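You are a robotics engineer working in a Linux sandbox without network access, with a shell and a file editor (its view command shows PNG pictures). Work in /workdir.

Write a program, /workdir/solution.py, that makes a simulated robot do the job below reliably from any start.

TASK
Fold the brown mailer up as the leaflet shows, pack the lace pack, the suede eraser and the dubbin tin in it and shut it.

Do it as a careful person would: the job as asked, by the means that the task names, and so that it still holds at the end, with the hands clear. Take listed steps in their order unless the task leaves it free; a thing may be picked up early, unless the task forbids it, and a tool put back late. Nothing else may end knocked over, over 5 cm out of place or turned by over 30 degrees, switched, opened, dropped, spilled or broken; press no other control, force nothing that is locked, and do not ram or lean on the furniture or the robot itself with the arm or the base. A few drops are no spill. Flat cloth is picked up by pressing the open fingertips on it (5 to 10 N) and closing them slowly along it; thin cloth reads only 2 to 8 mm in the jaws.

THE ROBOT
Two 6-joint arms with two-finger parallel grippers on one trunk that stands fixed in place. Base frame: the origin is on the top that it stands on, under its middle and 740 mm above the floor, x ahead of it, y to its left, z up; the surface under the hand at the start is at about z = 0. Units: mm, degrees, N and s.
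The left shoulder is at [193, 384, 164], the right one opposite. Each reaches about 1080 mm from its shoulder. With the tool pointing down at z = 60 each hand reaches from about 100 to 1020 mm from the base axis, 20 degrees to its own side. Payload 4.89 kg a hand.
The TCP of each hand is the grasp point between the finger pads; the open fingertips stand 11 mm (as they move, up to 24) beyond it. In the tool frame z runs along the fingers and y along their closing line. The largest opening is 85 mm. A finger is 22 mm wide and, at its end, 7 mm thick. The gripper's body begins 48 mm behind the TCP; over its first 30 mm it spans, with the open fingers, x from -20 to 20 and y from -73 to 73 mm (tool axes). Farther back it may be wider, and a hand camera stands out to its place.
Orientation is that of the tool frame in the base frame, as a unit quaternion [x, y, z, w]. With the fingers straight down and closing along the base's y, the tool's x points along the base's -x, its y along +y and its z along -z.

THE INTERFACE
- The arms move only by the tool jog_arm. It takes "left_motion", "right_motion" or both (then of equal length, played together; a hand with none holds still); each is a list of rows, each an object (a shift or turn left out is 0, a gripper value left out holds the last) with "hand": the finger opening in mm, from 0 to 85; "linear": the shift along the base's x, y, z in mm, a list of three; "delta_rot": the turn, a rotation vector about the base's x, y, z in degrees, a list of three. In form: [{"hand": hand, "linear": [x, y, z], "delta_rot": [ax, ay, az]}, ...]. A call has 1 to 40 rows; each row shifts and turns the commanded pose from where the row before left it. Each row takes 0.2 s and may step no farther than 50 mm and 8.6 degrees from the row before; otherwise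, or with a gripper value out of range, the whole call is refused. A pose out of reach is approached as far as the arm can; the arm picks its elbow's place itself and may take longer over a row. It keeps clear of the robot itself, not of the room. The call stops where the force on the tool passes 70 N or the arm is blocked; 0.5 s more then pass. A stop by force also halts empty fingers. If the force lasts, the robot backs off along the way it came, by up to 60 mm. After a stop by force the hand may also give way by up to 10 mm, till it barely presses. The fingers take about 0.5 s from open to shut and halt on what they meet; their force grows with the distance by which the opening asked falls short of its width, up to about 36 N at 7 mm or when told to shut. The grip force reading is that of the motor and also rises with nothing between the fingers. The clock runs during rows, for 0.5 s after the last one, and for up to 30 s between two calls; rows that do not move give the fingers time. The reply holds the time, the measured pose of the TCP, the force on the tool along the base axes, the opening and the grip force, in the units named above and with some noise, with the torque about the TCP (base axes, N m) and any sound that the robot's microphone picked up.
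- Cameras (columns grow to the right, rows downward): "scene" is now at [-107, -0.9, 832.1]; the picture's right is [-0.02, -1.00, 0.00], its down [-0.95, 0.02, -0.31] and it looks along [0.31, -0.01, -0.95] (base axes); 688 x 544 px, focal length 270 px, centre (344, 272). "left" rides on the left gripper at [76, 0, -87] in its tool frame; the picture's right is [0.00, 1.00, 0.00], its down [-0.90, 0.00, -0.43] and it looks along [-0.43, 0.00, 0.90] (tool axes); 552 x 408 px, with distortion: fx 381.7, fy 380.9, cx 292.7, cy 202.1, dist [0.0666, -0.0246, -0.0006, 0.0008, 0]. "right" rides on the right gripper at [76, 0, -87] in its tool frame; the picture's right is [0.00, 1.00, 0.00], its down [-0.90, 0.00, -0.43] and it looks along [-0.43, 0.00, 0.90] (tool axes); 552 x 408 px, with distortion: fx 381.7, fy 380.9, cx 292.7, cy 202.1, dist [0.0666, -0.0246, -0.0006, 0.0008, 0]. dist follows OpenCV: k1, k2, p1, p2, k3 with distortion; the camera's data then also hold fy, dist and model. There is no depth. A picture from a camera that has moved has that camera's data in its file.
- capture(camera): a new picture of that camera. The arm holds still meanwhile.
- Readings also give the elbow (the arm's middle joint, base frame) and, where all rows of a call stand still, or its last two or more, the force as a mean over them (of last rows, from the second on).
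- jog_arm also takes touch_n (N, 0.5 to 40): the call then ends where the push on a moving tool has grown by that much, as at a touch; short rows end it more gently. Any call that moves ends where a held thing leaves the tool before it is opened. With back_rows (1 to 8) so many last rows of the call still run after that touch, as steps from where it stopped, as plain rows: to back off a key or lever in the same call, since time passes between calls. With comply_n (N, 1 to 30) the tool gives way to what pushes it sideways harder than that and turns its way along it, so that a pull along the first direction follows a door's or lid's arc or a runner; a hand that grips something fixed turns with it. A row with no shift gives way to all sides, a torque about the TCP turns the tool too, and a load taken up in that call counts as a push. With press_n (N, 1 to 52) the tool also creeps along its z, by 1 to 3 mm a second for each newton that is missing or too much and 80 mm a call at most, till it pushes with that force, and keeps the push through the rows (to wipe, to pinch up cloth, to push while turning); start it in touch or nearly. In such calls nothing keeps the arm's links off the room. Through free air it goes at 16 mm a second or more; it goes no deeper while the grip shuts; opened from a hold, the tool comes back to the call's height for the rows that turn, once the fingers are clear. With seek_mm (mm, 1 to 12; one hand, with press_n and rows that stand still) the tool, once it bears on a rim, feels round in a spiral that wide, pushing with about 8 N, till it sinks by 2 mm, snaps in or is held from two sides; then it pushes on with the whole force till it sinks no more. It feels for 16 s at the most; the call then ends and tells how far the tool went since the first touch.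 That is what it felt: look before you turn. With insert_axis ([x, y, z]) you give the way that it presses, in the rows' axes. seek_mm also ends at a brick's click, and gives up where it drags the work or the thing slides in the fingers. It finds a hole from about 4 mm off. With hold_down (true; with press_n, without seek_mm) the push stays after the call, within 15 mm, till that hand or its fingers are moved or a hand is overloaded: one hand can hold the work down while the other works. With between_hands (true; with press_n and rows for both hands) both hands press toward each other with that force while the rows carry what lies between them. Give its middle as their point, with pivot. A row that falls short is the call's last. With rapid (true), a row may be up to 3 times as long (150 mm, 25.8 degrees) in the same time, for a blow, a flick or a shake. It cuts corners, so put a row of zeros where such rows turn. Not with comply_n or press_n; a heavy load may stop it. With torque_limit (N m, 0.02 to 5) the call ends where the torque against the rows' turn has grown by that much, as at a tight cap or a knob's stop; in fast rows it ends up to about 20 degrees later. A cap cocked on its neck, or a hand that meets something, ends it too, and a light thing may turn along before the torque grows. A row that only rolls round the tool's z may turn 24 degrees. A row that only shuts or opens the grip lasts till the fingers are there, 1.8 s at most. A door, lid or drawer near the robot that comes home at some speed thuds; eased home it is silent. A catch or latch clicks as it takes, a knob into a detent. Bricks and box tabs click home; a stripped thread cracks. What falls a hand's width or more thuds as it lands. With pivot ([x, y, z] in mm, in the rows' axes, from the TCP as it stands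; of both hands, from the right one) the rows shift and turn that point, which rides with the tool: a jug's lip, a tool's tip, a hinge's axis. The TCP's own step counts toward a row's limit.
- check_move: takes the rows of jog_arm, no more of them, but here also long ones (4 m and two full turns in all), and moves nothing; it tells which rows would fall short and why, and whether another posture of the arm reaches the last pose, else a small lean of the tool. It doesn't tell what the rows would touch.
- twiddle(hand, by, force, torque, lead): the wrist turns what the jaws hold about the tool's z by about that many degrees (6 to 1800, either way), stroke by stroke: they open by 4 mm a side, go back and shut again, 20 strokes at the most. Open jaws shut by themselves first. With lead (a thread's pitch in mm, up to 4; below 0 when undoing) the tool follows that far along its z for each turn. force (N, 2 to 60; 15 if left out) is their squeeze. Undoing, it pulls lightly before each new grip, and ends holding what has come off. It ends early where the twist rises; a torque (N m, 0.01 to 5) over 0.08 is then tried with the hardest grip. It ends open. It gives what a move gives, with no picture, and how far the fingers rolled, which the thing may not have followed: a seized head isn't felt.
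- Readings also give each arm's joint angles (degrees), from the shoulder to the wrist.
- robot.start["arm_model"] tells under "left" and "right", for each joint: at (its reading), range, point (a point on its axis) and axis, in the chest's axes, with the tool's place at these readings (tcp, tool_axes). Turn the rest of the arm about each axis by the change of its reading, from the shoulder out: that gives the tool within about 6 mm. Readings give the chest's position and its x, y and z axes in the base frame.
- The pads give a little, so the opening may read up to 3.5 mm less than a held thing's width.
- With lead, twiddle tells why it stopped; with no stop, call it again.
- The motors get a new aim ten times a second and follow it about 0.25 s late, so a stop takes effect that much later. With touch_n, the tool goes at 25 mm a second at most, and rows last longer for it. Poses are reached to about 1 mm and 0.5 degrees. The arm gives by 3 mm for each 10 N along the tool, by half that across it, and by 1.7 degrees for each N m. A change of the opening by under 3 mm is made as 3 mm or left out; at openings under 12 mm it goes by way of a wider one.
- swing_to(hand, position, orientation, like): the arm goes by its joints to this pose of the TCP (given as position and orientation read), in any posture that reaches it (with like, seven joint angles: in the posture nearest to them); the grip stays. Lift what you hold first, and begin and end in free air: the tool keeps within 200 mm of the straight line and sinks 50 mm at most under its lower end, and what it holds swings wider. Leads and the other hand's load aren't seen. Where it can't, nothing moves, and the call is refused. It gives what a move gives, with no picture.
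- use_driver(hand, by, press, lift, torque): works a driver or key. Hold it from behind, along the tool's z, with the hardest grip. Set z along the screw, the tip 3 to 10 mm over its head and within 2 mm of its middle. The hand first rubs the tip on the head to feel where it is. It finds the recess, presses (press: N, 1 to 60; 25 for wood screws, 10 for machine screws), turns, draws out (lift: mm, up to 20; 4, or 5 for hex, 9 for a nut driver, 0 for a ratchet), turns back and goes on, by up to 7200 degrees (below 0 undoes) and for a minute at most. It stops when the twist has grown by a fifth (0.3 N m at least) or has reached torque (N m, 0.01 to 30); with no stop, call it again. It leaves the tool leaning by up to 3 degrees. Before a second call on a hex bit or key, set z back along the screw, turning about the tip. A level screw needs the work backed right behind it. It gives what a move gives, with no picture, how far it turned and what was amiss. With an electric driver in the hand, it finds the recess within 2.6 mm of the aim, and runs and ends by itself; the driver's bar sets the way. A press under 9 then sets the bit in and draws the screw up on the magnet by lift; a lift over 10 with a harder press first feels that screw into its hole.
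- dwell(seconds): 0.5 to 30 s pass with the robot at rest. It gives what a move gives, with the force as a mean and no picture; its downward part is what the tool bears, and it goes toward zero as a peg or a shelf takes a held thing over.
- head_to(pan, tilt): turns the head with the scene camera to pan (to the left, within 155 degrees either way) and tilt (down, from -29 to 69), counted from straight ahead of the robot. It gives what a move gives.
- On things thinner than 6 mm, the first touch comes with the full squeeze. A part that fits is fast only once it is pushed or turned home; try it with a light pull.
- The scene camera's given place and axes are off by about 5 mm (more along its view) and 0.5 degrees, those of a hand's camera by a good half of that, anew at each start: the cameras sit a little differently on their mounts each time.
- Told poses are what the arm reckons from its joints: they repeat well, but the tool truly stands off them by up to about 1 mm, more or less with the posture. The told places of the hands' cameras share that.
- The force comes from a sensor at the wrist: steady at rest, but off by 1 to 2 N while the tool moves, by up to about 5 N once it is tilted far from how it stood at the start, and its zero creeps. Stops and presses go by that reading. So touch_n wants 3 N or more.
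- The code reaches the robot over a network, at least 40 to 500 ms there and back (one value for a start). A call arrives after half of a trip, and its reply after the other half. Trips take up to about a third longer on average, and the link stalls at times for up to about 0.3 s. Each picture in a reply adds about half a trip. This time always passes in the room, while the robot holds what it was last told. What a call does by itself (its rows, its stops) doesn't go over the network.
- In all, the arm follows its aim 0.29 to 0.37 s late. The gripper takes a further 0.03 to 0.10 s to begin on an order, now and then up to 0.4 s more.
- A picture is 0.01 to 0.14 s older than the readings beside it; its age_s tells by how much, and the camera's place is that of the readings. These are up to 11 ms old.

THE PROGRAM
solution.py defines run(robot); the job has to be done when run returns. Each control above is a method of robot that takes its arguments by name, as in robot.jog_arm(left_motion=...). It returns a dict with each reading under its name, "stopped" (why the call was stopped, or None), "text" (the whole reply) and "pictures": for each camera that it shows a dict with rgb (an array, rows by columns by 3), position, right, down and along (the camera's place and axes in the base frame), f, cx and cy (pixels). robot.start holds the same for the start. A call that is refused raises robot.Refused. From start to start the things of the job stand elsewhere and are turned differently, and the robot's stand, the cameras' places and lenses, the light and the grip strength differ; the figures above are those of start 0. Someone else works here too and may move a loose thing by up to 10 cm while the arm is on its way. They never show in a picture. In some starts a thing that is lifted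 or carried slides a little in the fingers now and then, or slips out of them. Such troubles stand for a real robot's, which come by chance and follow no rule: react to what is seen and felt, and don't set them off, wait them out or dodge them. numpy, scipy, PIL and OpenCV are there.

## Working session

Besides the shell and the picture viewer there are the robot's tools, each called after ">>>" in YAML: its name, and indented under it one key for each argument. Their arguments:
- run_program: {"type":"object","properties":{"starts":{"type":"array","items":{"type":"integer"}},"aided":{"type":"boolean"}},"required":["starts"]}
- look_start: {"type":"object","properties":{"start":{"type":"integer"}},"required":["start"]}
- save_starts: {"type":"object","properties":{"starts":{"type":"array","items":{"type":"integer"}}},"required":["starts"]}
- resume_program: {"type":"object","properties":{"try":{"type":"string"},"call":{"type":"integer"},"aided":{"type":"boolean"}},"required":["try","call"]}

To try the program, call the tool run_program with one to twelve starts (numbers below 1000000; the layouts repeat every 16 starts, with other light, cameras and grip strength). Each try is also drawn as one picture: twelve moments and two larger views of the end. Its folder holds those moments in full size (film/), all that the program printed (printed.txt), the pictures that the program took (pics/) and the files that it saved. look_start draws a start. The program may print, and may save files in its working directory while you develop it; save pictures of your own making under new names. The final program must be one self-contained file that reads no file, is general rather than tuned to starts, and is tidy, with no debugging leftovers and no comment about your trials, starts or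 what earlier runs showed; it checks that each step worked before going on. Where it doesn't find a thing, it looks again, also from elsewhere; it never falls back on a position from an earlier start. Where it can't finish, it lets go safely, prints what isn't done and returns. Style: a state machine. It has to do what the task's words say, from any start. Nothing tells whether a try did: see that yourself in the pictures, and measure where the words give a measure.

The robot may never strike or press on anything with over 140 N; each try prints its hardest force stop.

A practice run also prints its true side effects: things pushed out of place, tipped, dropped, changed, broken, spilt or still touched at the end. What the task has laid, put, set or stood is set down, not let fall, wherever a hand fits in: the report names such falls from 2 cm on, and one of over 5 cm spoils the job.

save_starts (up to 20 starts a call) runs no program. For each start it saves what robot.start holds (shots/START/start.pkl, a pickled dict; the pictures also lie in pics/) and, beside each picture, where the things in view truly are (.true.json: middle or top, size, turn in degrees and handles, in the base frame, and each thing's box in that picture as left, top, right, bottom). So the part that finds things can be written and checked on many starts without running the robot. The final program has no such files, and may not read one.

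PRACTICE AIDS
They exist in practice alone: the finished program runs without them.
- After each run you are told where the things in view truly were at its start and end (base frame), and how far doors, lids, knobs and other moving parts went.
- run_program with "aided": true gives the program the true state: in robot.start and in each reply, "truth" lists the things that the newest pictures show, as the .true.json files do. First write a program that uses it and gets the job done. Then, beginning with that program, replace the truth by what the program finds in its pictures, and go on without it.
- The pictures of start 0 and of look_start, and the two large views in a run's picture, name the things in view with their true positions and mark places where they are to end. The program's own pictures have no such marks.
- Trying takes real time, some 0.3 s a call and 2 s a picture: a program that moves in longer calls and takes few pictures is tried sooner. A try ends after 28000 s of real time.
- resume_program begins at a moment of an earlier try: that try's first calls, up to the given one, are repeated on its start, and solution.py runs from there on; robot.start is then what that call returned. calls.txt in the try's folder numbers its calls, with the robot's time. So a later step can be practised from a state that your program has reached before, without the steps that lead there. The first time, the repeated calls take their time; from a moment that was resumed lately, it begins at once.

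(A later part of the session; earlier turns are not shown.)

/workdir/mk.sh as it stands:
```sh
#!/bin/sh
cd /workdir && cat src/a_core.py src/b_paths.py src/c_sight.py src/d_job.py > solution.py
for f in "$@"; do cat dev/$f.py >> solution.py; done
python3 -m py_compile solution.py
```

```bash
cd /workdir && ./mk.sh && for d in runs/077*; do echo $d; grep -v "mount\|find the" $d/log.txt | cut -c1-150; done
```

```text
runs/077_start221
  rows 40 FL [-6.3  0.5 -1.9] FR [ 8.  -0.3 50.5] Rz 18.7
  rows 30 FL [-6.9  1.   2.2] FR [ 8.3 -0.4 50.2] Rz 18.7
  [33] stop: stopped in row 3 (right hand): the held thing left the tool; the comma
[37] 89s lift the lid off the table: (142,-104,-71) e[-1.3  0.4 -0.2] ag0.86 BW=32/32
runs/077_start225
  rows 40 FL [-8.8  2.4 -1.4] FR [10.9  1.1 48. ] Rz 12.7
  rows 29 FL [-1.2  0.2 -0.4] FR [10.   0.6 48. ] Rz 12.7
  [34] stop: stopped in row 3 (right hand): the held thing left the tool; the comma
[37] 93s lift the lid off the table: (160,-91,-95) e[ 0.1 -0.3 -0.4] ag0.89 BW=31/30
runs/077_start229
  rows 40 FL [-9.1  1.7 -1. ] FR [10.4  3.  49.5] Rz 12.6
  rows 29 FL [-2.5  0.3  0.7] FR [ 9.7  2.  49.3] Rz 12.5
  [35] stop: stopped in row 3 (right hand): the held thing left the tool; the comma
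[38] 89s lift the lid off the table: (148,-123,-94) e[0.1 0.4 0.1] ag0.88 BW=32/31
runs/077_start231
  rows 40 FL [-5.2  0.  -3.2] FR [ 9.   3.  49.7] Rz 18.6
  rows 29 FL [-4.1  0.   0.6] FR [ 8.7  2.4 49.4] Rz 18.6
  [33] stop: stopped in row 3 (right hand): the held thing left the tool; the comma
[37] 94s lift the lid off the table: (108,-127,-96) e[ 0.2  0.2 -0.4] ag0.80 BW=31/31
runs/077_start233
  rows 40 FL [-4.8  1.9 -2.1] FR [10.6  3.9 48.6] Rz 18.3
  rows 25 FL [-2.8  0.4  0.6] FR [10.2  3.2 48.5] Rz 18.3
  [33] stop: stopped in row 3 (right hand): the held thing left the tool; the comma
[37] 91s lift the lid off the table: (150,-104,-108) e[ 0.1 -0.7 -0.1] ag0.94 BW=29/29
```

```bash
cd /workdir && ./mk.sh && cp solution.py final2.py && rm -rf src_final2 && cp -r src src_final2 && cat > dev/packed.py <<'EOF'
"""python3 dev/packed.py RUN -> tmp/packed.png: for each start the packed box (last look before the wings) and the last look"""
import sys, glob
from PIL import Image, ImageDraw
runs = sorted(glob.glob(f'/workdir/runs/{sys.argv[1]}_start*')); w, h = 260, 200
W = Image.new('RGB', (w * 6, h * ((len(runs) + 2) // 3)))
for i, r in enumerate(runs):
    P = sorted(glob.glob(r + '/pics/*_right.png'), key=lambda p: int(p.split('/')[-1].split('_')[0]))
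    for j, p in enumerate((P[-6], P[-1])):
        im = Image.open(p).convert('RGB').crop((163, 85, 423, 285)); ImageDraw.Draw(im).text((3, 3), r[-3:], fill='yellow')
        W.paste(im, (w * (2 * (i % 3) + j), h * (i // 3)))
W.save('/workdir/tmp/packed.png')
EOF
cp dev/packed.py tmp/packed_.py && python3 tmp/packed_.py 073; tail -5 solution.py
```

```text
    try:
        job.clear()
        job.right.park()
    except Failed as failure:
        print(f'Could not clear the hands: {failure}.')
```

View /workdir/tmp/packed.png

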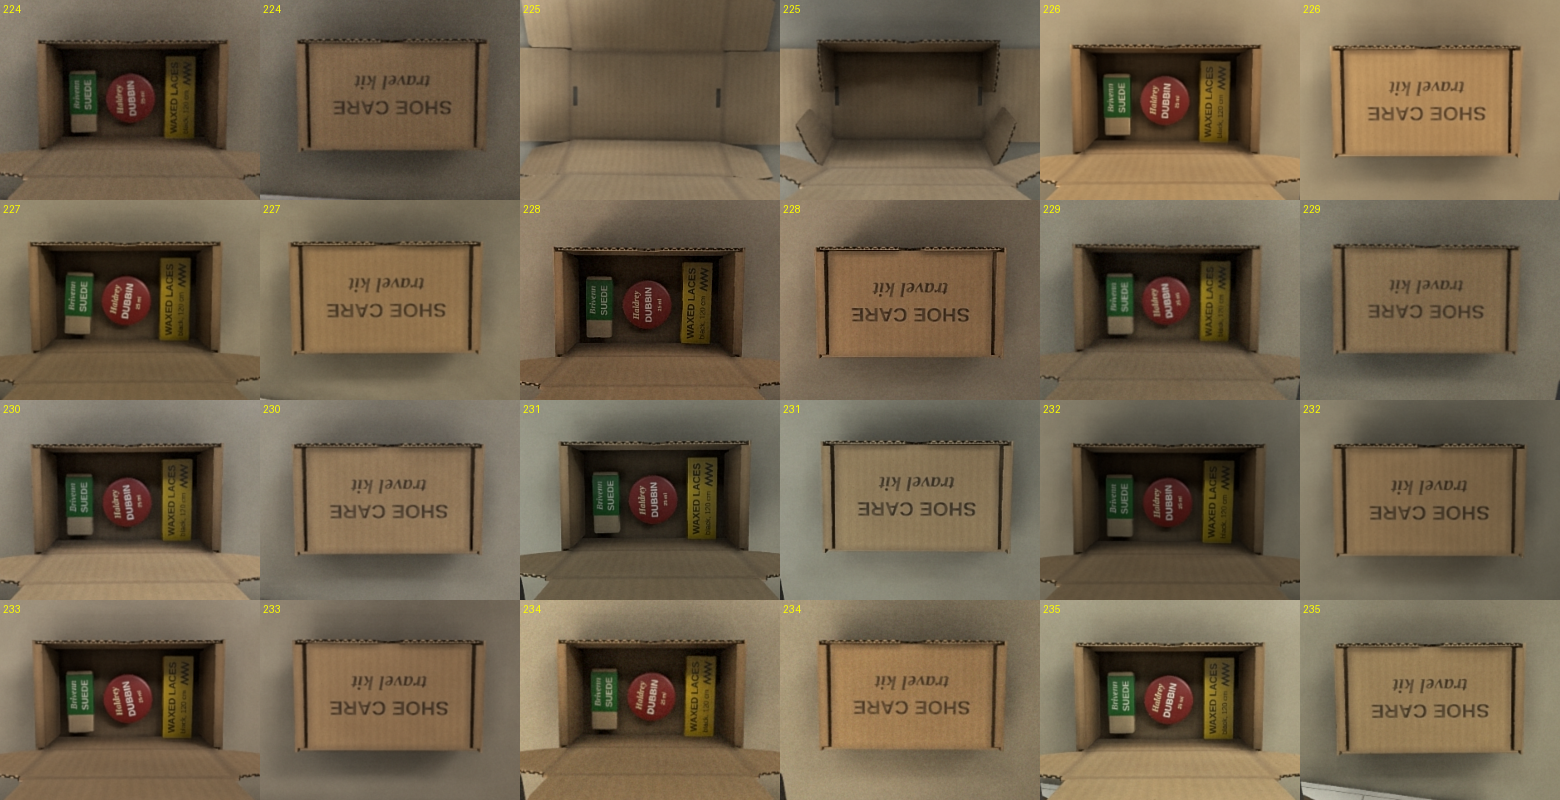

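>>> run_program:
  starts: [236,237,238,239,240,241,242,243,244,245,246,247]

```text
start 236: the program ran to its end; ended at 1375 s after 497 calls; force stops 0; side effects: none; picture: runs/078_start236/film.png
truly, at the start (base frame, mm): brown mailer middle [170.0, -10.0, 2.0], turned -122.0 degrees; lace pack middle [164.0, 280.0, 12.0], turned -87.0 degrees; brown mailer inside top [174.0, -12.0, 3.0], turned -122.0 degrees; suede eraser middle [108.0, 275.0, 12.0], turned -82.0 degrees; door lever middle [664.0, 661.0, 281.0], turned to -0.0 degrees (shut 0.0, open 40.0); mailer leaflet middle [597.0, -64.0, 133.0], turned -84.0 degrees; brown mailer left lid wing middle [374.0, -13.0, 2.0], turned to 0.0 degrees (shut 90.0, open 0.0); brown mailer left back ear middle [301.0, 36.0, 2.0], turned to 0.0 degrees (shut 90.0, open 0.0); brown mailer left inner wall middle [279.0, 166.0, 2.0], turned to 0.0 degrees (shut 90.0, open 0.0); brown mailer left wall top middle [258.0, 132.0, 2.0], turned to 0.0 degrees (shut 90.0, open 0.0); brown mailer lid middle [320.0, -103.0, 2.0], turned to -0.0 degrees (shut 90.0, open 0.0); brown mailer tuck flap middle [391.0, -147.0, 2.0], turned to -0.0 degrees (shut 90.0, open 0.0); orange t-shirt middle [351.0, 300.0, 30.0], its own corners (two of the hem, then the upper outer ends) [[274.0, 321.0, 2.0], [340.0, 271.0, 4.0], [339.0, 214.0, 1.0], [296.0, 389.0, 1.0]], the middle of its top edge [450.0, 275.0, 9.0], 18% lying open; brown mailer left outer wall middle [236.0, 97.0, 2.0], turned to -0.0 degrees (shut 90.0, open 0.0); brown mailer back wall middle [246.0, -57.0, 2.0], turned to -0.0 degrees (shut 90.0, open 0.0); brown mailer left front ear middle [152.0, 128.0, 2.0], turned to -0.0 degrees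 (shut 90.0, open 0.0)
truly, at the end (base frame, mm): orange t-shirt middle [351.0, 300.0, 30.0], its own corners (two of the hem, then the upper outer ends) [[274.0, 321.0, 2.0], [340.0, 271.0, 4.0], [339.0, 214.0, 1.0], [296.0, 389.0, 1.0]], the middle of its top edge [450.0, 275.0, 9.0], 18% lying open; yellow t-shirt middle [317.0, -507.0, 30.0], its own corners (two of the hem, then the upper outer ends) [[283.0, -579.0, 2.0], [343.0, -523.0, 4.0], [399.0, -533.0, 1.0], [220.0, -545.0, 1.0]], the middle of its top edge [359.0, -414.0, 9.0], 18% lying open; brown mailer right wall top middle [329.0, -103.0, 77.0], turned to 88.3 degrees (shut 90.0, open 0.0); brown mailer lid middle [317.0, -19.0, 74.0], turned to 91.5 degrees (shut 90.0, open 0.0); brown mailer right outer wall middle [329.0, -106.0, 39.0], turned to 89.6 degrees (shut 90.0, open 0.0); brown mailer right lid wing middle [330.0, -94.0, 47.0], turned to 90.2 degrees (shut 90.0, open 0.0); brown mailer tuck flap middle [268.0, -26.0, 38.0], turned to 88.2 degrees (shut 90.0, open 0.0); brown mailer front wall middle [265.0, -26.0, 39.0], turned to 89.3 degrees (shut 90.0, open 0.0); folded blue t-shirt middle [571.0, -503.0, 31.0], turned -89.0 degrees; goods tray middle [96.0, 274.0, 6.0], turned -85.0 degrees; folded teal t-shirt middle [579.0, -498.0, 10.0], turned -91.0 degrees; mailer leaflet middle [597.0, -64.0, 133.0], turned -84.0 degrees
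truly, parts that move: door lever turns from 0 (shut) to 40 (open) degrees: -0 at the start, -0 to -0 on the way, -0 at the end; brown mailer left lid wing turns from 90 (shut) to 0 (open) degrees: 0 at the start, 0 to 172 on the way, 90.9 at the end; brown mailer left back ear turns from 90 (shut) to 0 (open) degrees: 0 at the start, -34.3 to 90 on the way, 89.5 at the end; brown mailer left inner wall turns from 90 (shut) to 0 (open) degrees: 0 at the start, -0.1 to 109.4 on the way, 87.1 at the end; brown mailer left wall top turns from 90 (shut) to 0 (open) degrees: 0 at the start, 0 to 99.4 on the way, 92.4 at the end; brown mailer lid turns from 90 (shut) to 0 (open) degrees: -0 at the start, -16.2 to 91.5 on the way, 91.5 at the end; brown mailer tuck flap turns from 90 (shut) to 0 (open) degrees: -0 at the start, -0.2 to 119 on the way, 88.2 at the end; brown mailer left outer wall turns from 90 (shut) to 0 (open) degrees: -0 at the start, -0.2 to 90.3 on the way, 89.7 at the end

start 237: the program ran to its end; ended at 1217 s after 454 calls; force stops 0; side effects: none; picture: runs/078_start237/film.png
truly, at the start (base frame, mm): brown mailer middle [145.0, -105.0, 2.0], turned -70.0 degrees; brown mailer inside top [149.0, -104.0, 3.0], turned -70.0 degrees; suede eraser middle [139.0, 240.0, 12.0], turned -81.0 degrees; dubbin tin middle [72.0, 233.0, 13.0], turned -84.0 degrees; door lever middle [664.0, 661.0, 281.0], turned to -0.0 degrees (shut 0.0, open 40.0); brown mailer tuck flap middle [389.0, -16.0, 2.0], turned to -0.0 degrees (shut 90.0, open 0.0); mailer leaflet middle [546.0, -118.0, 133.0], turned -82.0 degrees; brown mailer left lid wing middle [273.0, 53.0, 2.0], turned to 0.0 degrees (shut 90.0, open 0.0); brown mailer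 lid middle [311.0, -45.0, 2.0], turned to -0.0 degrees (shut 90.0, open 0.0); brown mailer right lid wing middle [346.0, -143.0, 2.0], turned to 0.0 degrees (shut 90.0, open 0.0); brown mailer back wall middle [229.0, -75.0, 2.0], turned to -0.0 degrees (shut 90.0, open 0.0); brown mailer left back ear middle [190.0, 26.0, 2.0], turned to 0.0 degrees (shut 90.0, open 0.0); door middle [664.0, 950.0, 259.0], turned to 0.0 degrees (shut 0.0, open 100.0); orange t-shirt middle [351.0, 300.0, 30.0], its own corners (two of the hem, then the upper outer ends) [[274.0, 321.0, 2.0], [340.0, 271.0, 4.0], [339.0, 214.0, 1.0], [296.0, 389.0, 1.0]], the middle of its top edge [450.0, 275.0, 9.0], 18% lying open; brown mailer right back ear middle [264.0, -176.0, 2.0], turned to 0.0 degrees (shut 90.0, open 0.0); brown mailer left outer wall middle [101.0, 13.0, 2.0], turned to -0.0 degrees (shut 90.0, open 0.0)
truly, at the end (base frame, mm): orange t-shirt middle [351.0, 300.0, 30.0], its own corners (two of the hem, then the upper outer ends) [[274.0, 321.0, 2.0], [340.0, 271.0, 4.0], [339.0, 214.0, 1.0], [296.0, 389.0, 1.0]], the middle of its top edge [450.0, 275.0, 9.0], 18% lying open; yellow t-shirt middle [317.0, -507.0, 30.0], its own corners (two of the hem, then the upper outer ends) [[283.0, -579.0, 2.0], [343.0, -523.0, 4.0], [399.0, -533.0, 1.0], [220.0, -545.0, 1.0]], the middle of its top edge [359.0, -414.0, 9.0], 18% lying open; brown mailer right wall top middle [327.0, -106.0, 76.0], turned to 91.8 degrees (shut 90.0, open 0.0); brown mailer lid middle [317.0, -22.0, 74.0], turned to 91.5 degrees (shut 90.0, open 0.0); brown mailer right outer wall middle [327.0, -109.0, 39.0], turned to 89.6 degrees (shut 90.0, open 0.0); brown mailer right lid wing middle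 [328.0, -97.0, 47.0], turned to 90.8 degrees (shut 90.0, open 0.0); goods tray middle [127.0, 239.0, 6.0], turned -84.0 degrees; mailer leaflet middle [566.0, -115.0, 133.0], turned -83.0 degrees; brown mailer tuck flap middle [268.0, -28.0, 38.0], turned to 88.2 degrees (shut 90.0, open 0.0); brown mailer front wall middle [265.0, -28.0, 39.0], turned to 89.3 degrees (shut 90.0, open 0.0); folded blue t-shirt middle [571.0, -503.0, 31.0], turned -89.0 degrees; folded teal t-shirt middle [579.0, -498.0, 10.0], turned -91.0 degrees
truly, parts that move: door lever turns from 0 (shut) to 40 (open) degrees: -0 at the start, -0 to -0 on the way, -0 at the end; brown mailer tuck flap turns from 90 (shut) to 0 (open) degrees: -0 at the start, -1.4 to 119.2 on the way, 88.2 at the end; brown mailer left lid wing turns from 90 (shut) to 0 (open) degrees: 0 at the start, 0 to 171.7 on the way, 89.6 at the end; brown mailer lid turns from 90 (shut) to 0 (open) degrees: -0 at the start, -16 to 91.5 on the way, 91.5 at the end; brown mailer right lid wing turns from 90 (shut) to 0 (open) degrees: 0 at the start, 0 to 172 on the way, 90.8 at the end; brown mailer back wall turns from 90 (shut) to 0 (open) degrees: -0 at the start, -0 to 150 on the way, 91 at the end; brown mailer left back ear turns from 90 (shut) to 0 (open) degrees: 0 at the start, -32.6 to 89.8 on the way, 89.5 at the end; door turns from 0 (shut) to 100 (open) degrees: 0 at the start, 0 to 0 on the way, 0 at the end

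start 238: the program ran to its end; ended at 1387 s after 491 calls; force stops 0; side effects: none; picture: runs/078_start238/film.png
truly, at the start (base frame, mm): brown mailer middle [147.0, -128.0, 2.0], turned -128.0 degrees; lace pack middle [189.0, 243.0, 12.0], turned -92.0 degrees; brown mailer inside top [150.0, -131.0, 3.0], turned -128.0 degrees; suede eraser middle [133.0, 243.0, 12.0], turned -87.0 degrees; dubbin tin middle [65.0, 243.0, 13.0], turned -90.0 degrees; mailer leaflet middle [569.0, -101.0, 133.0], turned -93.0 degrees; brown mailer left lid wing middle [350.0, -152.0, 2.0], turned to 0.0 degrees (shut 90.0, open 0.0); orange t-shirt middle [351.0, 300.0, 30.0], its own corners (two of the hem, then the upper outer ends) [[274.0, 321.0, 2.0], [340.0, 271.0, 4.0], [339.0, 214.0, 1.0], [296.0, 389.0, 1.0]], the middle of its top edge [450.0, 275.0, 9.0], 18% lying open; brown mailer left back ear middle [282.0, -96.0, 2.0], turned to 0.0 degrees (shut 90.0, open 0.0); brown mailer left inner wall middle [273.0, 35.0, 2.0], turned to 0.0 degrees (shut 90.0, open 0.0); brown mailer left wall top middle [249.0, 4.0, 2.0], turned to 0.0 degrees (shut 90.0, open 0.0); brown mailer tuck flap middle [353.0, -287.0, 2.0], turned to -0.0 degrees (shut 90.0, open 0.0); brown mailer lid middle [287.0, -236.0, 2.0], turned to -0.0 degrees (shut 90.0, open 0.0); brown mailer left outer wall middle [224.0, -29.0, 2.0], turned to -0.0 degrees (shut 90.0, open 0.0); door middle [664.0, 950.0, 259.0], turned to 0.0 degrees (shut 0.0, open 100.0); brown mailer back wall middle [217.0, -183.0, 2.0], turned to -0.0 degrees (shut 90.0, open 0.0)
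truly, at the end (base frame, mm): orange t-shirt middle [351.0, 300.0, 30.0], its own corners (two of the hem, then the upper outer ends) [[274.0, 321.0, 2.0], [340.0, 271.0, 4.0], [339.0, 214.0, 1.0], [296.0, 389.0, 1.0]], the middle of its top edge [450.0, 275.0, 9.0], 18% lying open; brown mailer left wall top middle [304.0, 65.0, 77.0], turned to 87.7 degrees (shut 90.0, open 0.0); brown mailer left outer wall middle [303.0, 68.0, 39.0], turned to 89.6 degrees (shut 90.0, open 0.0); yellow t-shirt middle [317.0, -507.0, 30.0], its own corners (two of the hem, then the upper outer ends) [[283.0, -579.0, 2.0], [343.0, -523.0, 4.0], [399.0, -533.0, 1.0], [220.0, -545.0, 1.0]], the middle of its top edge [359.0, -414.0, 9.0], 18% lying open; brown mailer left inner wall middle [304.0, 61.0, 40.0], turned to 91.8 degrees (shut 90.0, open 0.0); brown mailer right wall top middle [328.0, -104.0, 77.0], turned to 88.6 degrees (shut 90.0, open 0.0); brown mailer lid middle [316.0, -19.0, 74.0], turned to 91.5 degrees (shut 90.0, open 0.0); brown mailer right outer wall middle [329.0, -107.0, 39.0], turned to 89.6 degrees (shut 90.0, open 0.0); brown mailer right lid wing middle [330.0, -95.0, 47.0], turned to 90.8 degrees (shut 90.0, open 0.0); brown mailer right inner wall middle [328.0, -100.0, 40.0], turned to 90.8 degrees (shut 90.0, open 0.0); brown mailer back wall middle [366.0, -12.0, 39.0], turned to 91.0 degrees (shut 90.0, open 0.0); goods tray middle [122.0, 244.0, 6.0], turned -90.0 degrees; brown mailer tuck flap middle [268.0, -26.0, 38.0], turned to 88.2 degrees (shut 90.0, open 0.0); brown mailer front wall middle [265.0, -27.0, 39.0], turned to 89.3 degrees (shut 90.0, open 0.0); mailer leaflet middle [569.0, -101.0, 133.0], turned -93.0 degrees; folded blue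 t-shirt middle [571.0, -503.0, 31.0], turned -89.0 degrees
truly, parts that move: brown mailer left lid wing turns from 90 (shut) to 0 (open) degrees: 0 at the start, 0 to 172 on the way, 90.5 at the end; brown mailer left back ear turns from 90 (shut) to 0 (open) degrees: 0 at the start, -36.1 to 90 on the way, 89.5 at the end; brown mailer left inner wall turns from 90 (shut) to 0 (open) degrees: 0 at the start, -0.1 to 100.5 on the way, 91.8 at the end; brown mailer left wall top turns from 90 (shut) to 0 (open) degrees: 0 at the start, 0 to 98.8 on the way, 87.7 at the end; brown mailer tuck flap turns from 90 (shut) to 0 (open) degrees: -0 at the start, -2.1 to 118.1 on the way, 88.2 at the end; brown mailer lid turns from 90 (shut) to 0 (open) degrees: -0 at the start, -16.1 to 91.5 on the way, 91.5 at the end; brown mailer left outer wall turns from 90 (shut) to 0 (open) degrees: -0 at the start, -0.2 to 90.3 on the way, 89.6 at the end; door turns from 0 (shut) to 100 (open) degrees: 0 at the start, 0 to 0 on the way, 0 at the end

start 239: the program ran to its end; ended at 1246 s after 483 calls; force stops 0; side effects: none; picture: runs/078_start239/film.png
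truly, at the start (base frame, mm): brown mailer middle [165.0, -76.0, 2.0], turned -104.0 degrees; lace pack middle [183.0, 271.0, 12.0], turned -88.0 degrees; brown mailer inside top [169.0, -77.0, 3.0], turned -104.0 degrees; suede eraser middle [127.0, 267.0, 12.0], turned -83.0 degrees; dubbin tin middle [59.0, 262.0, 13.0], turned -86.0 degrees; mailer leaflet middle [562.0, -31.0, 133.0], turned -86.0 degrees; brown mailer left lid wing middle [361.0, -18.0, 2.0], turned to 0.0 degrees (shut 90.0, open 0.0); brown mailer left back ear middle [277.0, 7.0, 2.0], turned to 0.0 degrees (shut 90.0, open 0.0); brown mailer lid middle [336.0, -120.0, 2.0], turned to -0.0 degrees (shut 90.0, open 0.0); brown mailer tuck flap middle [417.0, -140.0, 2.0], turned to -0.0 degrees (shut 90.0, open 0.0); brown mailer left wall top middle [207.0, 86.0, 2.0], turned to 0.0 degrees (shut 90.0, open 0.0); brown mailer left outer wall middle [196.0, 46.0, 2.0], turned to -0.0 degrees (shut 90.0, open 0.0); brown mailer left inner wall middle [216.0, 124.0, 2.0], turned to 0.0 degrees (shut 90.0, open 0.0); brown mailer back wall middle [252.0, -98.0, 2.0], turned to -0.0 degrees (shut 90.0, open 0.0); orange t-shirt middle [351.0, 300.0, 30.0], its own corners (two of the hem, then the upper outer ends) [[274.0, 321.0, 2.0], [340.0, 271.0, 4.0], [339.0, 214.0, 1.0], [296.0, 389.0, 1.0]], the middle of its top edge [450.0, 275.0, 9.0], 18% lying open; brown mailer right lid wing middle [309.0, -221.0, 2.0], turned to 0.0 degrees (shut 90.0, open 0.0)
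truly, at the end (base frame, mm): orange t-shirt middle [351.0, 300.0, 30.0], its own corners (two of the hem, then the upper outer ends) [[274.0, 321.0, 2.0], [340.0, 271.0, 4.0], [339.0, 214.0, 1.0], [296.0, 389.0, 1.0]], the middle of its top edge [450.0, 275.0, 9.0], 18% lying open; brown mailer left wall top middle [303.0, 67.0, 77.0], turned to 90.8 degrees (shut 90.0, open 0.0); brown mailer left lid wing middle [307.0, 59.0, 47.0], turned to 89.9 degrees (shut 90.0, open 0.0); brown mailer left outer wall middle [302.0, 70.0, 39.0], turned to 89.6 degrees (shut 90.0, open 0.0); yellow t-shirt middle [317.0, -507.0, 30.0], its own corners (two of the hem, then the upper outer ends) [[283.0, -579.0, 2.0], [343.0, -523.0, 4.0], [399.0, -533.0, 1.0], [220.0, -545.0, 1.0]], the middle of its top edge [359.0, -414.0, 9.0], 18% lying open; brown mailer right wall top middle [329.0, -102.0, 76.0], turned to 91.0 degrees (shut 90.0, open 0.0); brown mailer lid middle [316.0, -17.0, 74.0], turned to 91.5 degrees (shut 90.0, open 0.0); brown mailer right outer wall middle [330.0, -105.0, 39.0], turned to 89.6 degrees (shut 90.0, open 0.0); brown mailer right lid wing middle [330.0, -93.0, 47.0], turned to 89.7 degrees (shut 90.0, open 0.0); brown mailer right inner wall middle [328.0, -98.0, 40.0], turned to 88.5 degrees (shut 90.0, open 0.0); brown mailer back wall middle [366.0, -10.0, 39.0], turned to 91.0 degrees (shut 90.0, open 0.0); goods tray middle [115.0, 266.0, 6.0], turned -86.0 degrees; brown mailer tuck flap middle [268.0, -25.0, 38.0], turned to 88.2 degrees (shut 90.0, open 0.0); brown mailer front wall middle [265.0, -25.0, 39.0], turned to 89.3 degrees (shut 90.0, open 0.0); folded blue t-shirt middle [571.0, -503.0, 31.0], turned -89.0 degrees; mailer leaflet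 middle [562.0, -31.0, 133.0], turned -86.0 degrees
truly, parts that move: brown mailer left lid wing turns from 90 (shut) to 0 (open) degrees: 0 at the start, 0 to 172 on the way, 89.9 at the end; brown mailer left back ear turns from 90 (shut) to 0 (open) degrees: 0 at the start, -32.1 to 89.7 on the way, 89.5 at the end; brown mailer lid turns from 90 (shut) to 0 (open) degrees: -0 at the start, -16.3 to 91.5 on the way, 91.5 at the end; brown mailer tuck flap turns from 90 (shut) to 0 (open) degrees: -0 at the start, -0.9 to 117.8 on the way, 88.2 at the end; brown mailer left wall top turns from 90 (shut) to 0 (open) degrees: 0 at the start, -0.1 to 98.8 on the way, 90.8 at the end; brown mailer left outer wall turns from 90 (shut) to 0 (open) degrees: -0 at the start, -0.2 to 90.2 on the way, 89.6 at the end; brown mailer left inner wall turns from 90 (shut) to 0 (open) degrees: 0 at the start, -0.1 to 109.8 on the way, 88.6 at the end; brown mailer back wall turns from 90 (shut) to 0 (open) degrees: -0 at the start, -0 to 150.2 on the way, 91 at the end

start 240: the program ran to its end; ended at 1116 s after 468 calls; force stops 0; side effects: none; picture: runs/078_start240/film.png
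truly, at the start (base frame, mm): brown mailer middle [152.0, -126.0, 2.0], turned -92.0 degrees; lace pack middle [188.0, 274.0, 12.0], turned -89.0 degrees; brown mailer inside top [156.0, -126.0, 3.0], turned -92.0 degrees; suede eraser middle [132.0, 271.0, 12.0], turned -84.0 degrees; dubbin tin middle [64.0, 267.0, 13.0], turned -87.0 degrees; mailer leaflet middle [542.0, -4.0, 133.0], turned -85.0 degrees; brown mailer left lid wing middle [332.0, -29.0, 2.0], turned to 0.0 degrees (shut 90.0, open 0.0); brown mailer tuck flap middle [412.0, -137.0, 2.0], turned to -0.0 degrees (shut 90.0, open 0.0); brown mailer lid middle [329.0, -133.0, 2.0], turned to -0.0 degrees (shut 90.0, open 0.0); brown mailer left back ear middle [244.0, -22.0, 2.0], turned to 0.0 degrees (shut 90.0, open 0.0); orange t-shirt middle [351.0, 300.0, 30.0], its own corners (two of the hem, then the upper outer ends) [[274.0, 321.0, 2.0], [340.0, 271.0, 4.0], [339.0, 214.0, 1.0], [296.0, 389.0, 1.0]], the middle of its top edge [450.0, 275.0, 9.0], 18% lying open; brown mailer back wall middle [241.0, -129.0, 2.0], turned to -0.0 degrees (shut 90.0, open 0.0); brown mailer left inner wall middle [161.0, 81.0, 2.0], turned to 0.0 degrees (shut 90.0, open 0.0); brown mailer left wall top middle [159.0, 41.0, 2.0], turned to 0.0 degrees (shut 90.0, open 0.0); brown mailer left outer wall middle [158.0, 0.0, 2.0], turned to -0.0 degrees (shut 90.0, open 0.0); brown mailer right lid wing middle [323.0, -238.0, 2.0], turned to 0.0 degrees (shut 90.0, open 0.0)
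truly, at the end (base frame, mm): brown mailer left outer wall middle [305.0, 68.0, 39.0], turned to 89.6 degrees (shut 90.0, open 0.0); yellow t-shirt middle [317.0, -507.0, 30.0], its own corners (two of the hem, then the upper outer ends) [[283.0, -579.0, 2.0], [343.0, -523.0, 4.0], [399.0, -533.0, 1.0], [220.0, -545.0, 1.0]], the middle of its top edge [359.0, -414.0, 9.0], 18% lying open; brown mailer right wall top middle [327.0, -104.0, 77.0], turned to 89.8 degrees (shut 90.0, open 0.0); brown mailer lid middle [316.0, -20.0, 74.0], turned to 91.5 degrees (shut 90.0, open 0.0); brown mailer right outer wall middle [328.0, -108.0, 39.0], turned to 89.6 degrees (shut 90.0, open 0.0); brown mailer right lid wing middle [329.0, -96.0, 47.0], turned to 89.6 degrees (shut 90.0, open 0.0); brown mailer back wall middle [367.0, -13.0, 39.0], turned to 91.0 degrees (shut 90.0, open 0.0); mailer leaflet middle [542.0, -4.0, 133.0], turned -85.0 degrees; goods tray middle [119.0, 270.0, 6.0], turned -87.0 degrees; brown mailer tuck flap middle [268.0, -26.0, 38.0], turned to 88.2 degrees (shut 90.0, open 0.0); brown mailer front wall middle [265.0, -27.0, 39.0], turned to 89.3 degrees (shut 90.0, open 0.0); folded blue t-shirt middle [571.0, -503.0, 31.0], turned -89.0 degrees; folded teal t-shirt middle [579.0, -498.0, 10.0], turned -91.0 degrees
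truly, parts that move: brown mailer left lid wing turns from 90 (shut) to 0 (open) degrees: 0 at the start, 0 to 172 on the way, 89.2 at the end; brown mailer tuck flap turns from 90 (shut) to 0 (open) degrees: -0 at the start, -1 to 118.3 on the way, 88.2 at the end; brown mailer lid turns from 90 (shut) to 0 (open) degrees: -0 at the start, -15.6 to 91.5 on the way, 91.5 at the end; brown mailer left back ear turns from 90 (shut) to 0 (open) degrees: 0 at the start, -29.6 to 90 on the way, 89.5 at the end; brown mailer back wall turns from 90 (shut) to 0 (open) degrees: -0 at the start, -0 to 149.7 on the way, 91 at the end; brown mailer left inner wall turns from 90 (shut) to 0 (open) degrees: 0 at the start, -0.1 to 110.2 on the way, 88.4 at the end; brown mailer left wall top turns from 90 (shut) to 0 (open) degrees: 0 at the start, 0 to 99.4 on the way, 91.1 at the end; brown mailer left outer wall turns from 90 (shut) to 0 (open) degrees: -0 at the start, -0.2 to 90.3 on the way, 89.6 at the end

start 241: the program ran to its end; ended at 1253 s after 455 calls; force stops 0; side effects: none; picture: runs/078_start241/film.png
truly, at the start (base frame, mm): brown mailer middle [160.0, -94.0, 2.0], turned -93.0 degrees; lace pack middle [190.0, 260.0, 12.0], turned -84.0 degrees; brown mailer inside top [164.0, -95.0, 3.0], turned -93.0 degrees; suede eraser middle [135.0, 253.0, 12.0], turned -79.0 degrees; dubbin tin middle [67.0, 243.0, 13.0], turned -82.0 degrees; mailer leaflet middle [609.0, -25.0, 133.0], turned -91.0 degrees; brown mailer left lid wing middle [342.0, -1.0, 2.0], turned to 0.0 degrees (shut 90.0, open 0.0); brown mailer tuck flap middle [420.0, -110.0, 2.0], turned to -0.0 degrees (shut 90.0, open 0.0); brown mailer lid middle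 [337.0, -105.0, 2.0], turned to -0.0 degrees (shut 90.0, open 0.0); brown mailer left back ear middle [254.0, 8.0, 2.0], turned to 0.0 degrees (shut 90.0, open 0.0); orange t-shirt middle [351.0, 300.0, 30.0], its own corners (two of the hem, then the upper outer ends) [[274.0, 321.0, 2.0], [340.0, 271.0, 4.0], [339.0, 214.0, 1.0], [296.0, 389.0, 1.0]], the middle of its top edge [450.0, 275.0, 9.0], 18% lying open; brown mailer back wall middle [249.0, -100.0, 2.0], turned to -0.0 degrees (shut 90.0, open 0.0); brown mailer right lid wing middle [329.0, -209.0, 2.0], turned to 0.0 degrees (shut 90.0, open 0.0); brown mailer left wall top middle [171.0, 72.0, 2.0], turned to 0.0 degrees (shut 90.0, open 0.0); brown mailer left outer wall middle [168.0, 31.0, 2.0], turned to -0.0 degrees (shut 90.0, open 0.0); brown mailer left inner wall middle [173.0, 112.0, 2.0], turned to 0.0 degrees (shut 90.0, open 0.0)
truly, at the end (base frame, mm): orange t-shirt middle [351.0, 300.0, 30.0], its own corners (two of the hem, then the upper outer ends) [[274.0, 321.0, 2.0], [340.0, 271.0, 4.0], [339.0, 214.0, 1.0], [296.0, 389.0, 1.0]], the middle of its top edge [450.0, 275.0, 9.0], 18% lying open; yellow t-shirt middle [317.0, -507.0, 30.0], its own corners (two of the hem, then the upper outer ends) [[283.0, -579.0, 2.0], [343.0, -523.0, 4.0], [399.0, -533.0, 1.0], [220.0, -545.0, 1.0]], the middle of its top edge [359.0, -414.0, 9.0], 18% lying open; brown mailer right wall top middle [333.0, -103.0, 76.0], turned to 92.5 degrees (shut 90.0, open 0.0); brown mailer lid middle [321.0, -18.0, 74.0], turned to 91.5 degrees (shut 90.0, open 0.0); brown mailer right outer wall middle [333.0, -106.0, 39.0], turned to 89.6 degrees (shut 90.0, open 0.0); brown mailer right lid wing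 middle [334.0, -94.0, 47.0], turned to 90.1 degrees (shut 90.0, open 0.0); goods tray middle [123.0, 251.0, 6.0], turned -82.0 degrees; brown mailer front wall middle [269.0, -25.0, 39.0], turned to 89.3 degrees (shut 90.0, open 0.0); folded blue t-shirt middle [571.0, -503.0, 31.0], turned -89.0 degrees; folded teal t-shirt middle [579.0, -498.0, 10.0], turned -91.0 degrees; mailer leaflet middle [609.0, -25.0, 133.0], turned -91.0 degrees
truly, parts that move: brown mailer left lid wing turns from 90 (shut) to 0 (open) degrees: 0 at the start, 0 to 172 on the way, 90.9 at the end; brown mailer tuck flap turns from 90 (shut) to 0 (open) degrees: -0 at the start, -1.3 to 119.6 on the way, 88.2 at the end; brown mailer lid turns from 90 (shut) to 0 (open) degrees: -0 at the start, -15.7 to 91.5 on the way, 91.5 at the end; brown mailer left back ear turns from 90 (shut) to 0 (open) degrees: 0 at the start, -32.9 to 90 on the way, 89.5 at the end; brown mailer back wall turns from 90 (shut) to 0 (open) degrees: -0 at the start, -0 to 150 on the way, 91 at the end; brown mailer right lid wing turns from 90 (shut) to 0 (open) degrees: 0 at the start, 0 to 172 on the way, 90.1 at the end; brown mailer left wall top turns from 90 (shut) to 0 (open) degrees: 0 at the start, -0.1 to 99.1 on the way, 87.8 at the end; brown mailer left outer wall turns from 90 (shut) to 0 (open) degrees: -0 at the start, -0.2 to 90.3 on the way, 89.6 at the end

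start 242: the program ran to its end; ended at 1273 s after 487 calls; force stops 0; side effects: none; picture: runs/078_start242/film.png
truly, at the start (base frame, mm): brown mailer middle [153.0, -85.0, 2.0], turned -69.0 degrees; lace pack middle [188.0, 237.0, 12.0], turned -96.0 degrees; brown mailer inside top [157.0, -83.0, 3.0], turned -69.0 degrees; suede eraser middle [132.0, 241.0, 12.0], turned -91.0 degrees; dubbin tin middle [65.0, 246.0, 13.0], turned -94.0 degrees; mailer leaflet middle [582.0, -55.0, 133.0], turned -81.0 degrees; brown mailer tuck flap middle [396.0, 8.0, 2.0], turned to -0.0 degrees (shut 90.0, open 0.0); brown mailer lid middle [318.0, -22.0, 2.0], turned to -0.0 degrees (shut 90.0, open 0.0); brown mailer right lid wing middle [354.0, -120.0, 2.0], turned to 0.0 degrees (shut 90.0, open 0.0); brown mailer left lid wing middle [280.0, 75.0, 2.0], turned to 0.0 degrees (shut 90.0, open 0.0); brown mailer back wall middle [236.0, -53.0, 2.0], turned to -0.0 degrees (shut 90.0, open 0.0); brown mailer right back ear middle [273.0, -154.0, 2.0], turned to 0.0 degrees (shut 90.0, open 0.0); door middle [664.0, 950.0, 259.0], turned to 0.0 degrees (shut 0.0, open 100.0); brown mailer left back ear middle [197.0, 47.0, 2.0], turned to 0.0 degrees (shut 90.0, open 0.0); orange t-shirt middle [351.0, 300.0, 30.0], its own corners (two of the hem, then the upper outer ends) [[274.0, 321.0, 2.0], [340.0, 271.0, 4.0], [339.0, 214.0, 1.0], [296.0, 389.0, 1.0]], the middle of its top edge [450.0, 275.0, 9.0], 18% lying open
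truly, at the end (base frame, mm): orange t-shirt middle [351.0, 300.0, 30.0], its own corners (two of the hem, then the upper outer ends) [[274.0, 321.0, 2.0], [340.0, 271.0, 4.0], [339.0, 214.0, 1.0], [296.0, 389.0, 1.0]], the middle of its top edge [450.0, 275.0, 9.0], 18% lying open; brown mailer left wall top middle [304.0, 64.0, 77.0], turned to 89.4 degrees (shut 90.0, open 0.0); brown mailer left outer wall middle [304.0, 67.0, 39.0], turned to 89.6 degrees (shut 90.0, open 0.0); brown mailer left inner wall middle [305.0, 60.0, 40.0], turned to 90.0 degrees (shut 90.0, open 0.0); yellow t-shirt middle [317.0, -507.0, 30.0], its own corners (two of the hem, then the upper outer ends) [[283.0, -579.0, 2.0], [343.0, -523.0, 4.0], [399.0, -533.0, 1.0], [220.0, -545.0, 1.0]], the middle of its top edge [359.0, -414.0, 9.0], 18% lying open; brown mailer right wall top middle [326.0, -105.0, 77.0], turned to 89.8 degrees (shut 90.0, open 0.0); brown mailer lid middle [316.0, -20.0, 74.0], turned to 91.5 degrees (shut 90.0, open 0.0); brown mailer right outer wall middle [327.0, -108.0, 39.0], turned to 89.6 degrees (shut 90.0, open 0.0); brown mailer right lid wing middle [328.0, -97.0, 47.0], turned to 89.6 degrees (shut 90.0, open 0.0); brown mailer back wall middle [366.0, -14.0, 39.0], turned to 91.0 degrees (shut 90.0, open 0.0); goods tray middle [120.0, 243.0, 6.0], turned -94.0 degrees; brown mailer tuck flap middle [267.0, -27.0, 38.0], turned to 88.2 degrees (shut 90.0, open 0.0); brown mailer front wall middle [264.0, -27.0, 39.0], turned to 89.3 degrees (shut 90.0, open 0.0); folded blue t-shirt middle [571.0, -503.0, 31.0], turned -89.0 degrees; folded teal t-shirt middle [579.0, -498.0, 10.0], turned -91.0 degrees; mailer leaflet middle [582.0, -55.0, 133.0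], turned -81.0 degrees
truly, parts that move: brown mailer tuck flap turns from 90 (shut) to 0 (open) degrees: -0 at the start, -1 to 118.6 on the way, 88.2 at the end; brown mailer lid turns from 90 (shut) to 0 (open) degrees: -0 at the start, -15.6 to 91.5 on the way, 91.5 at the end; brown mailer right lid wing turns from 90 (shut) to 0 (open) degrees: 0 at the start, 0 to 172 on the way, 89.6 at the end; brown mailer left lid wing turns from 90 (shut) to 0 (open) degrees: 0 at the start, 0 to 172 on the way, 89.5 at the end; brown mailer back wall turns from 90 (shut) to 0 (open) degrees: -0 at the start, -0 to 150.4 on the way, 91 at the end; brown mailer right back ear turns from 90 (shut) to 0 (open) degrees: 0 at the start, -32.9 to 165.6 on the way, 89.5 at the end; door turns from 0 (shut) to 100 (open) degrees: 0 at the start, 0 to 0 on the way, 0 at the end; brown mailer left back ear turns from 90 (shut) to 0 (open) degrees: 0 at the start, -32.9 to 90 on the way, 89.5 at the end

start 243: the program ran to its end; ended at 1306 s after 491 calls; force stops 0; side effects: none; picture: runs/078_start243/film.png
truly, at the start (base frame, mm): brown mailer middle [162.0, -84.0, 2.0], turned -58.0 degrees; lace pack middle [153.0, 246.0, 12.0], turned -101.0 degrees; suede eraser middle [98.0, 255.0, 12.0], turned -96.0 degrees; dubbin tin middle [31.0, 265.0, 13.0], turned -99.0 degrees; mailer leaflet middle [558.0, -74.0, 133.0], turned -95.0 degrees; orange t-shirt middle [351.0, 300.0, 30.0], its own corners (two of the hem, then the upper outer ends) [[274.0, 321.0, 2.0], [340.0, 271.0, 4.0], [339.0, 214.0, 1.0], [296.0, 389.0, 1.0]], the middle of its top edge [450.0, 275.0, 9.0], 18% lying open; door lever middle [664.0, 661.0, 281.0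], turned to -0.0 degrees (shut 0.0, open 40.0); brown mailer tuck flap middle [383.0, 52.0, 2.0], turned to -0.0 degrees (shut 90.0, open 0.0); brown mailer right lid wing middle [366.0, -81.0, 2.0], turned to 0.0 degrees (shut 90.0, open 0.0); brown mailer lid middle [312.0, 8.0, 2.0], turned to -0.0 degrees (shut 90.0, open 0.0); brown mailer right back ear middle [293.0, -130.0, 2.0], turned to 0.0 degrees (shut 90.0, open 0.0); brown mailer left lid wing middle [256.0, 97.0, 2.0], turned to 0.0 degrees (shut 90.0, open 0.0); brown mailer back wall middle [238.0, -37.0, 2.0], turned to -0.0 degrees (shut 90.0, open 0.0)
truly, at the end (base frame, mm): orange t-shirt middle [351.0, 300.0, 30.0], its own corners (two of the hem, then the upper outer ends) [[274.0, 321.0, 2.0], [340.0, 271.0, 4.0], [339.0, 214.0, 1.0], [296.0, 389.0, 1.0]], the middle of its top edge [450.0, 275.0, 9.0], 18% lying open; yellow t-shirt middle [317.0, -507.0, 30.0], its own corners (two of the hem, then the upper outer ends) [[283.0, -579.0, 2.0], [343.0, -523.0, 4.0], [399.0, -533.0, 1.0], [220.0, -545.0, 1.0]], the middle of its top edge [359.0, -414.0, 9.0], 18% lying open; brown mailer right wall top middle [328.0, -106.0, 77.0], turned to 90.9 degrees (shut 90.0, open 0.0); brown mailer lid middle [316.0, -22.0, 74.0], turned to 91.5 degrees (shut 90.0, open 0.0); brown mailer right outer wall middle [328.0, -109.0, 39.0], turned to 89.6 degrees (shut 90.0, open 0.0); brown mailer right lid wing middle [329.0, -98.0, 47.0], turned to 89.6 degrees (shut 90.0, open 0.0); brown mailer tuck flap middle [267.0, -29.0, 38.0], turned to 88.2 degrees (shut 90.0, open 0.0); brown mailer front wall middle [264.0, -29.0, 39.0], turned to 89.3 degrees (shut 90.0, open 0.0); folded blue t-shirt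 middle [571.0, -503.0, 31.0], turned -89.0 degrees; mailer leaflet middle [558.0, -74.0, 133.0], turned -95.0 degrees; goods tray middle [85.0, 257.0, 6.0], turned -99.0 degrees; folded teal t-shirt middle [579.0, -498.0, 10.0], turned -91.0 degrees
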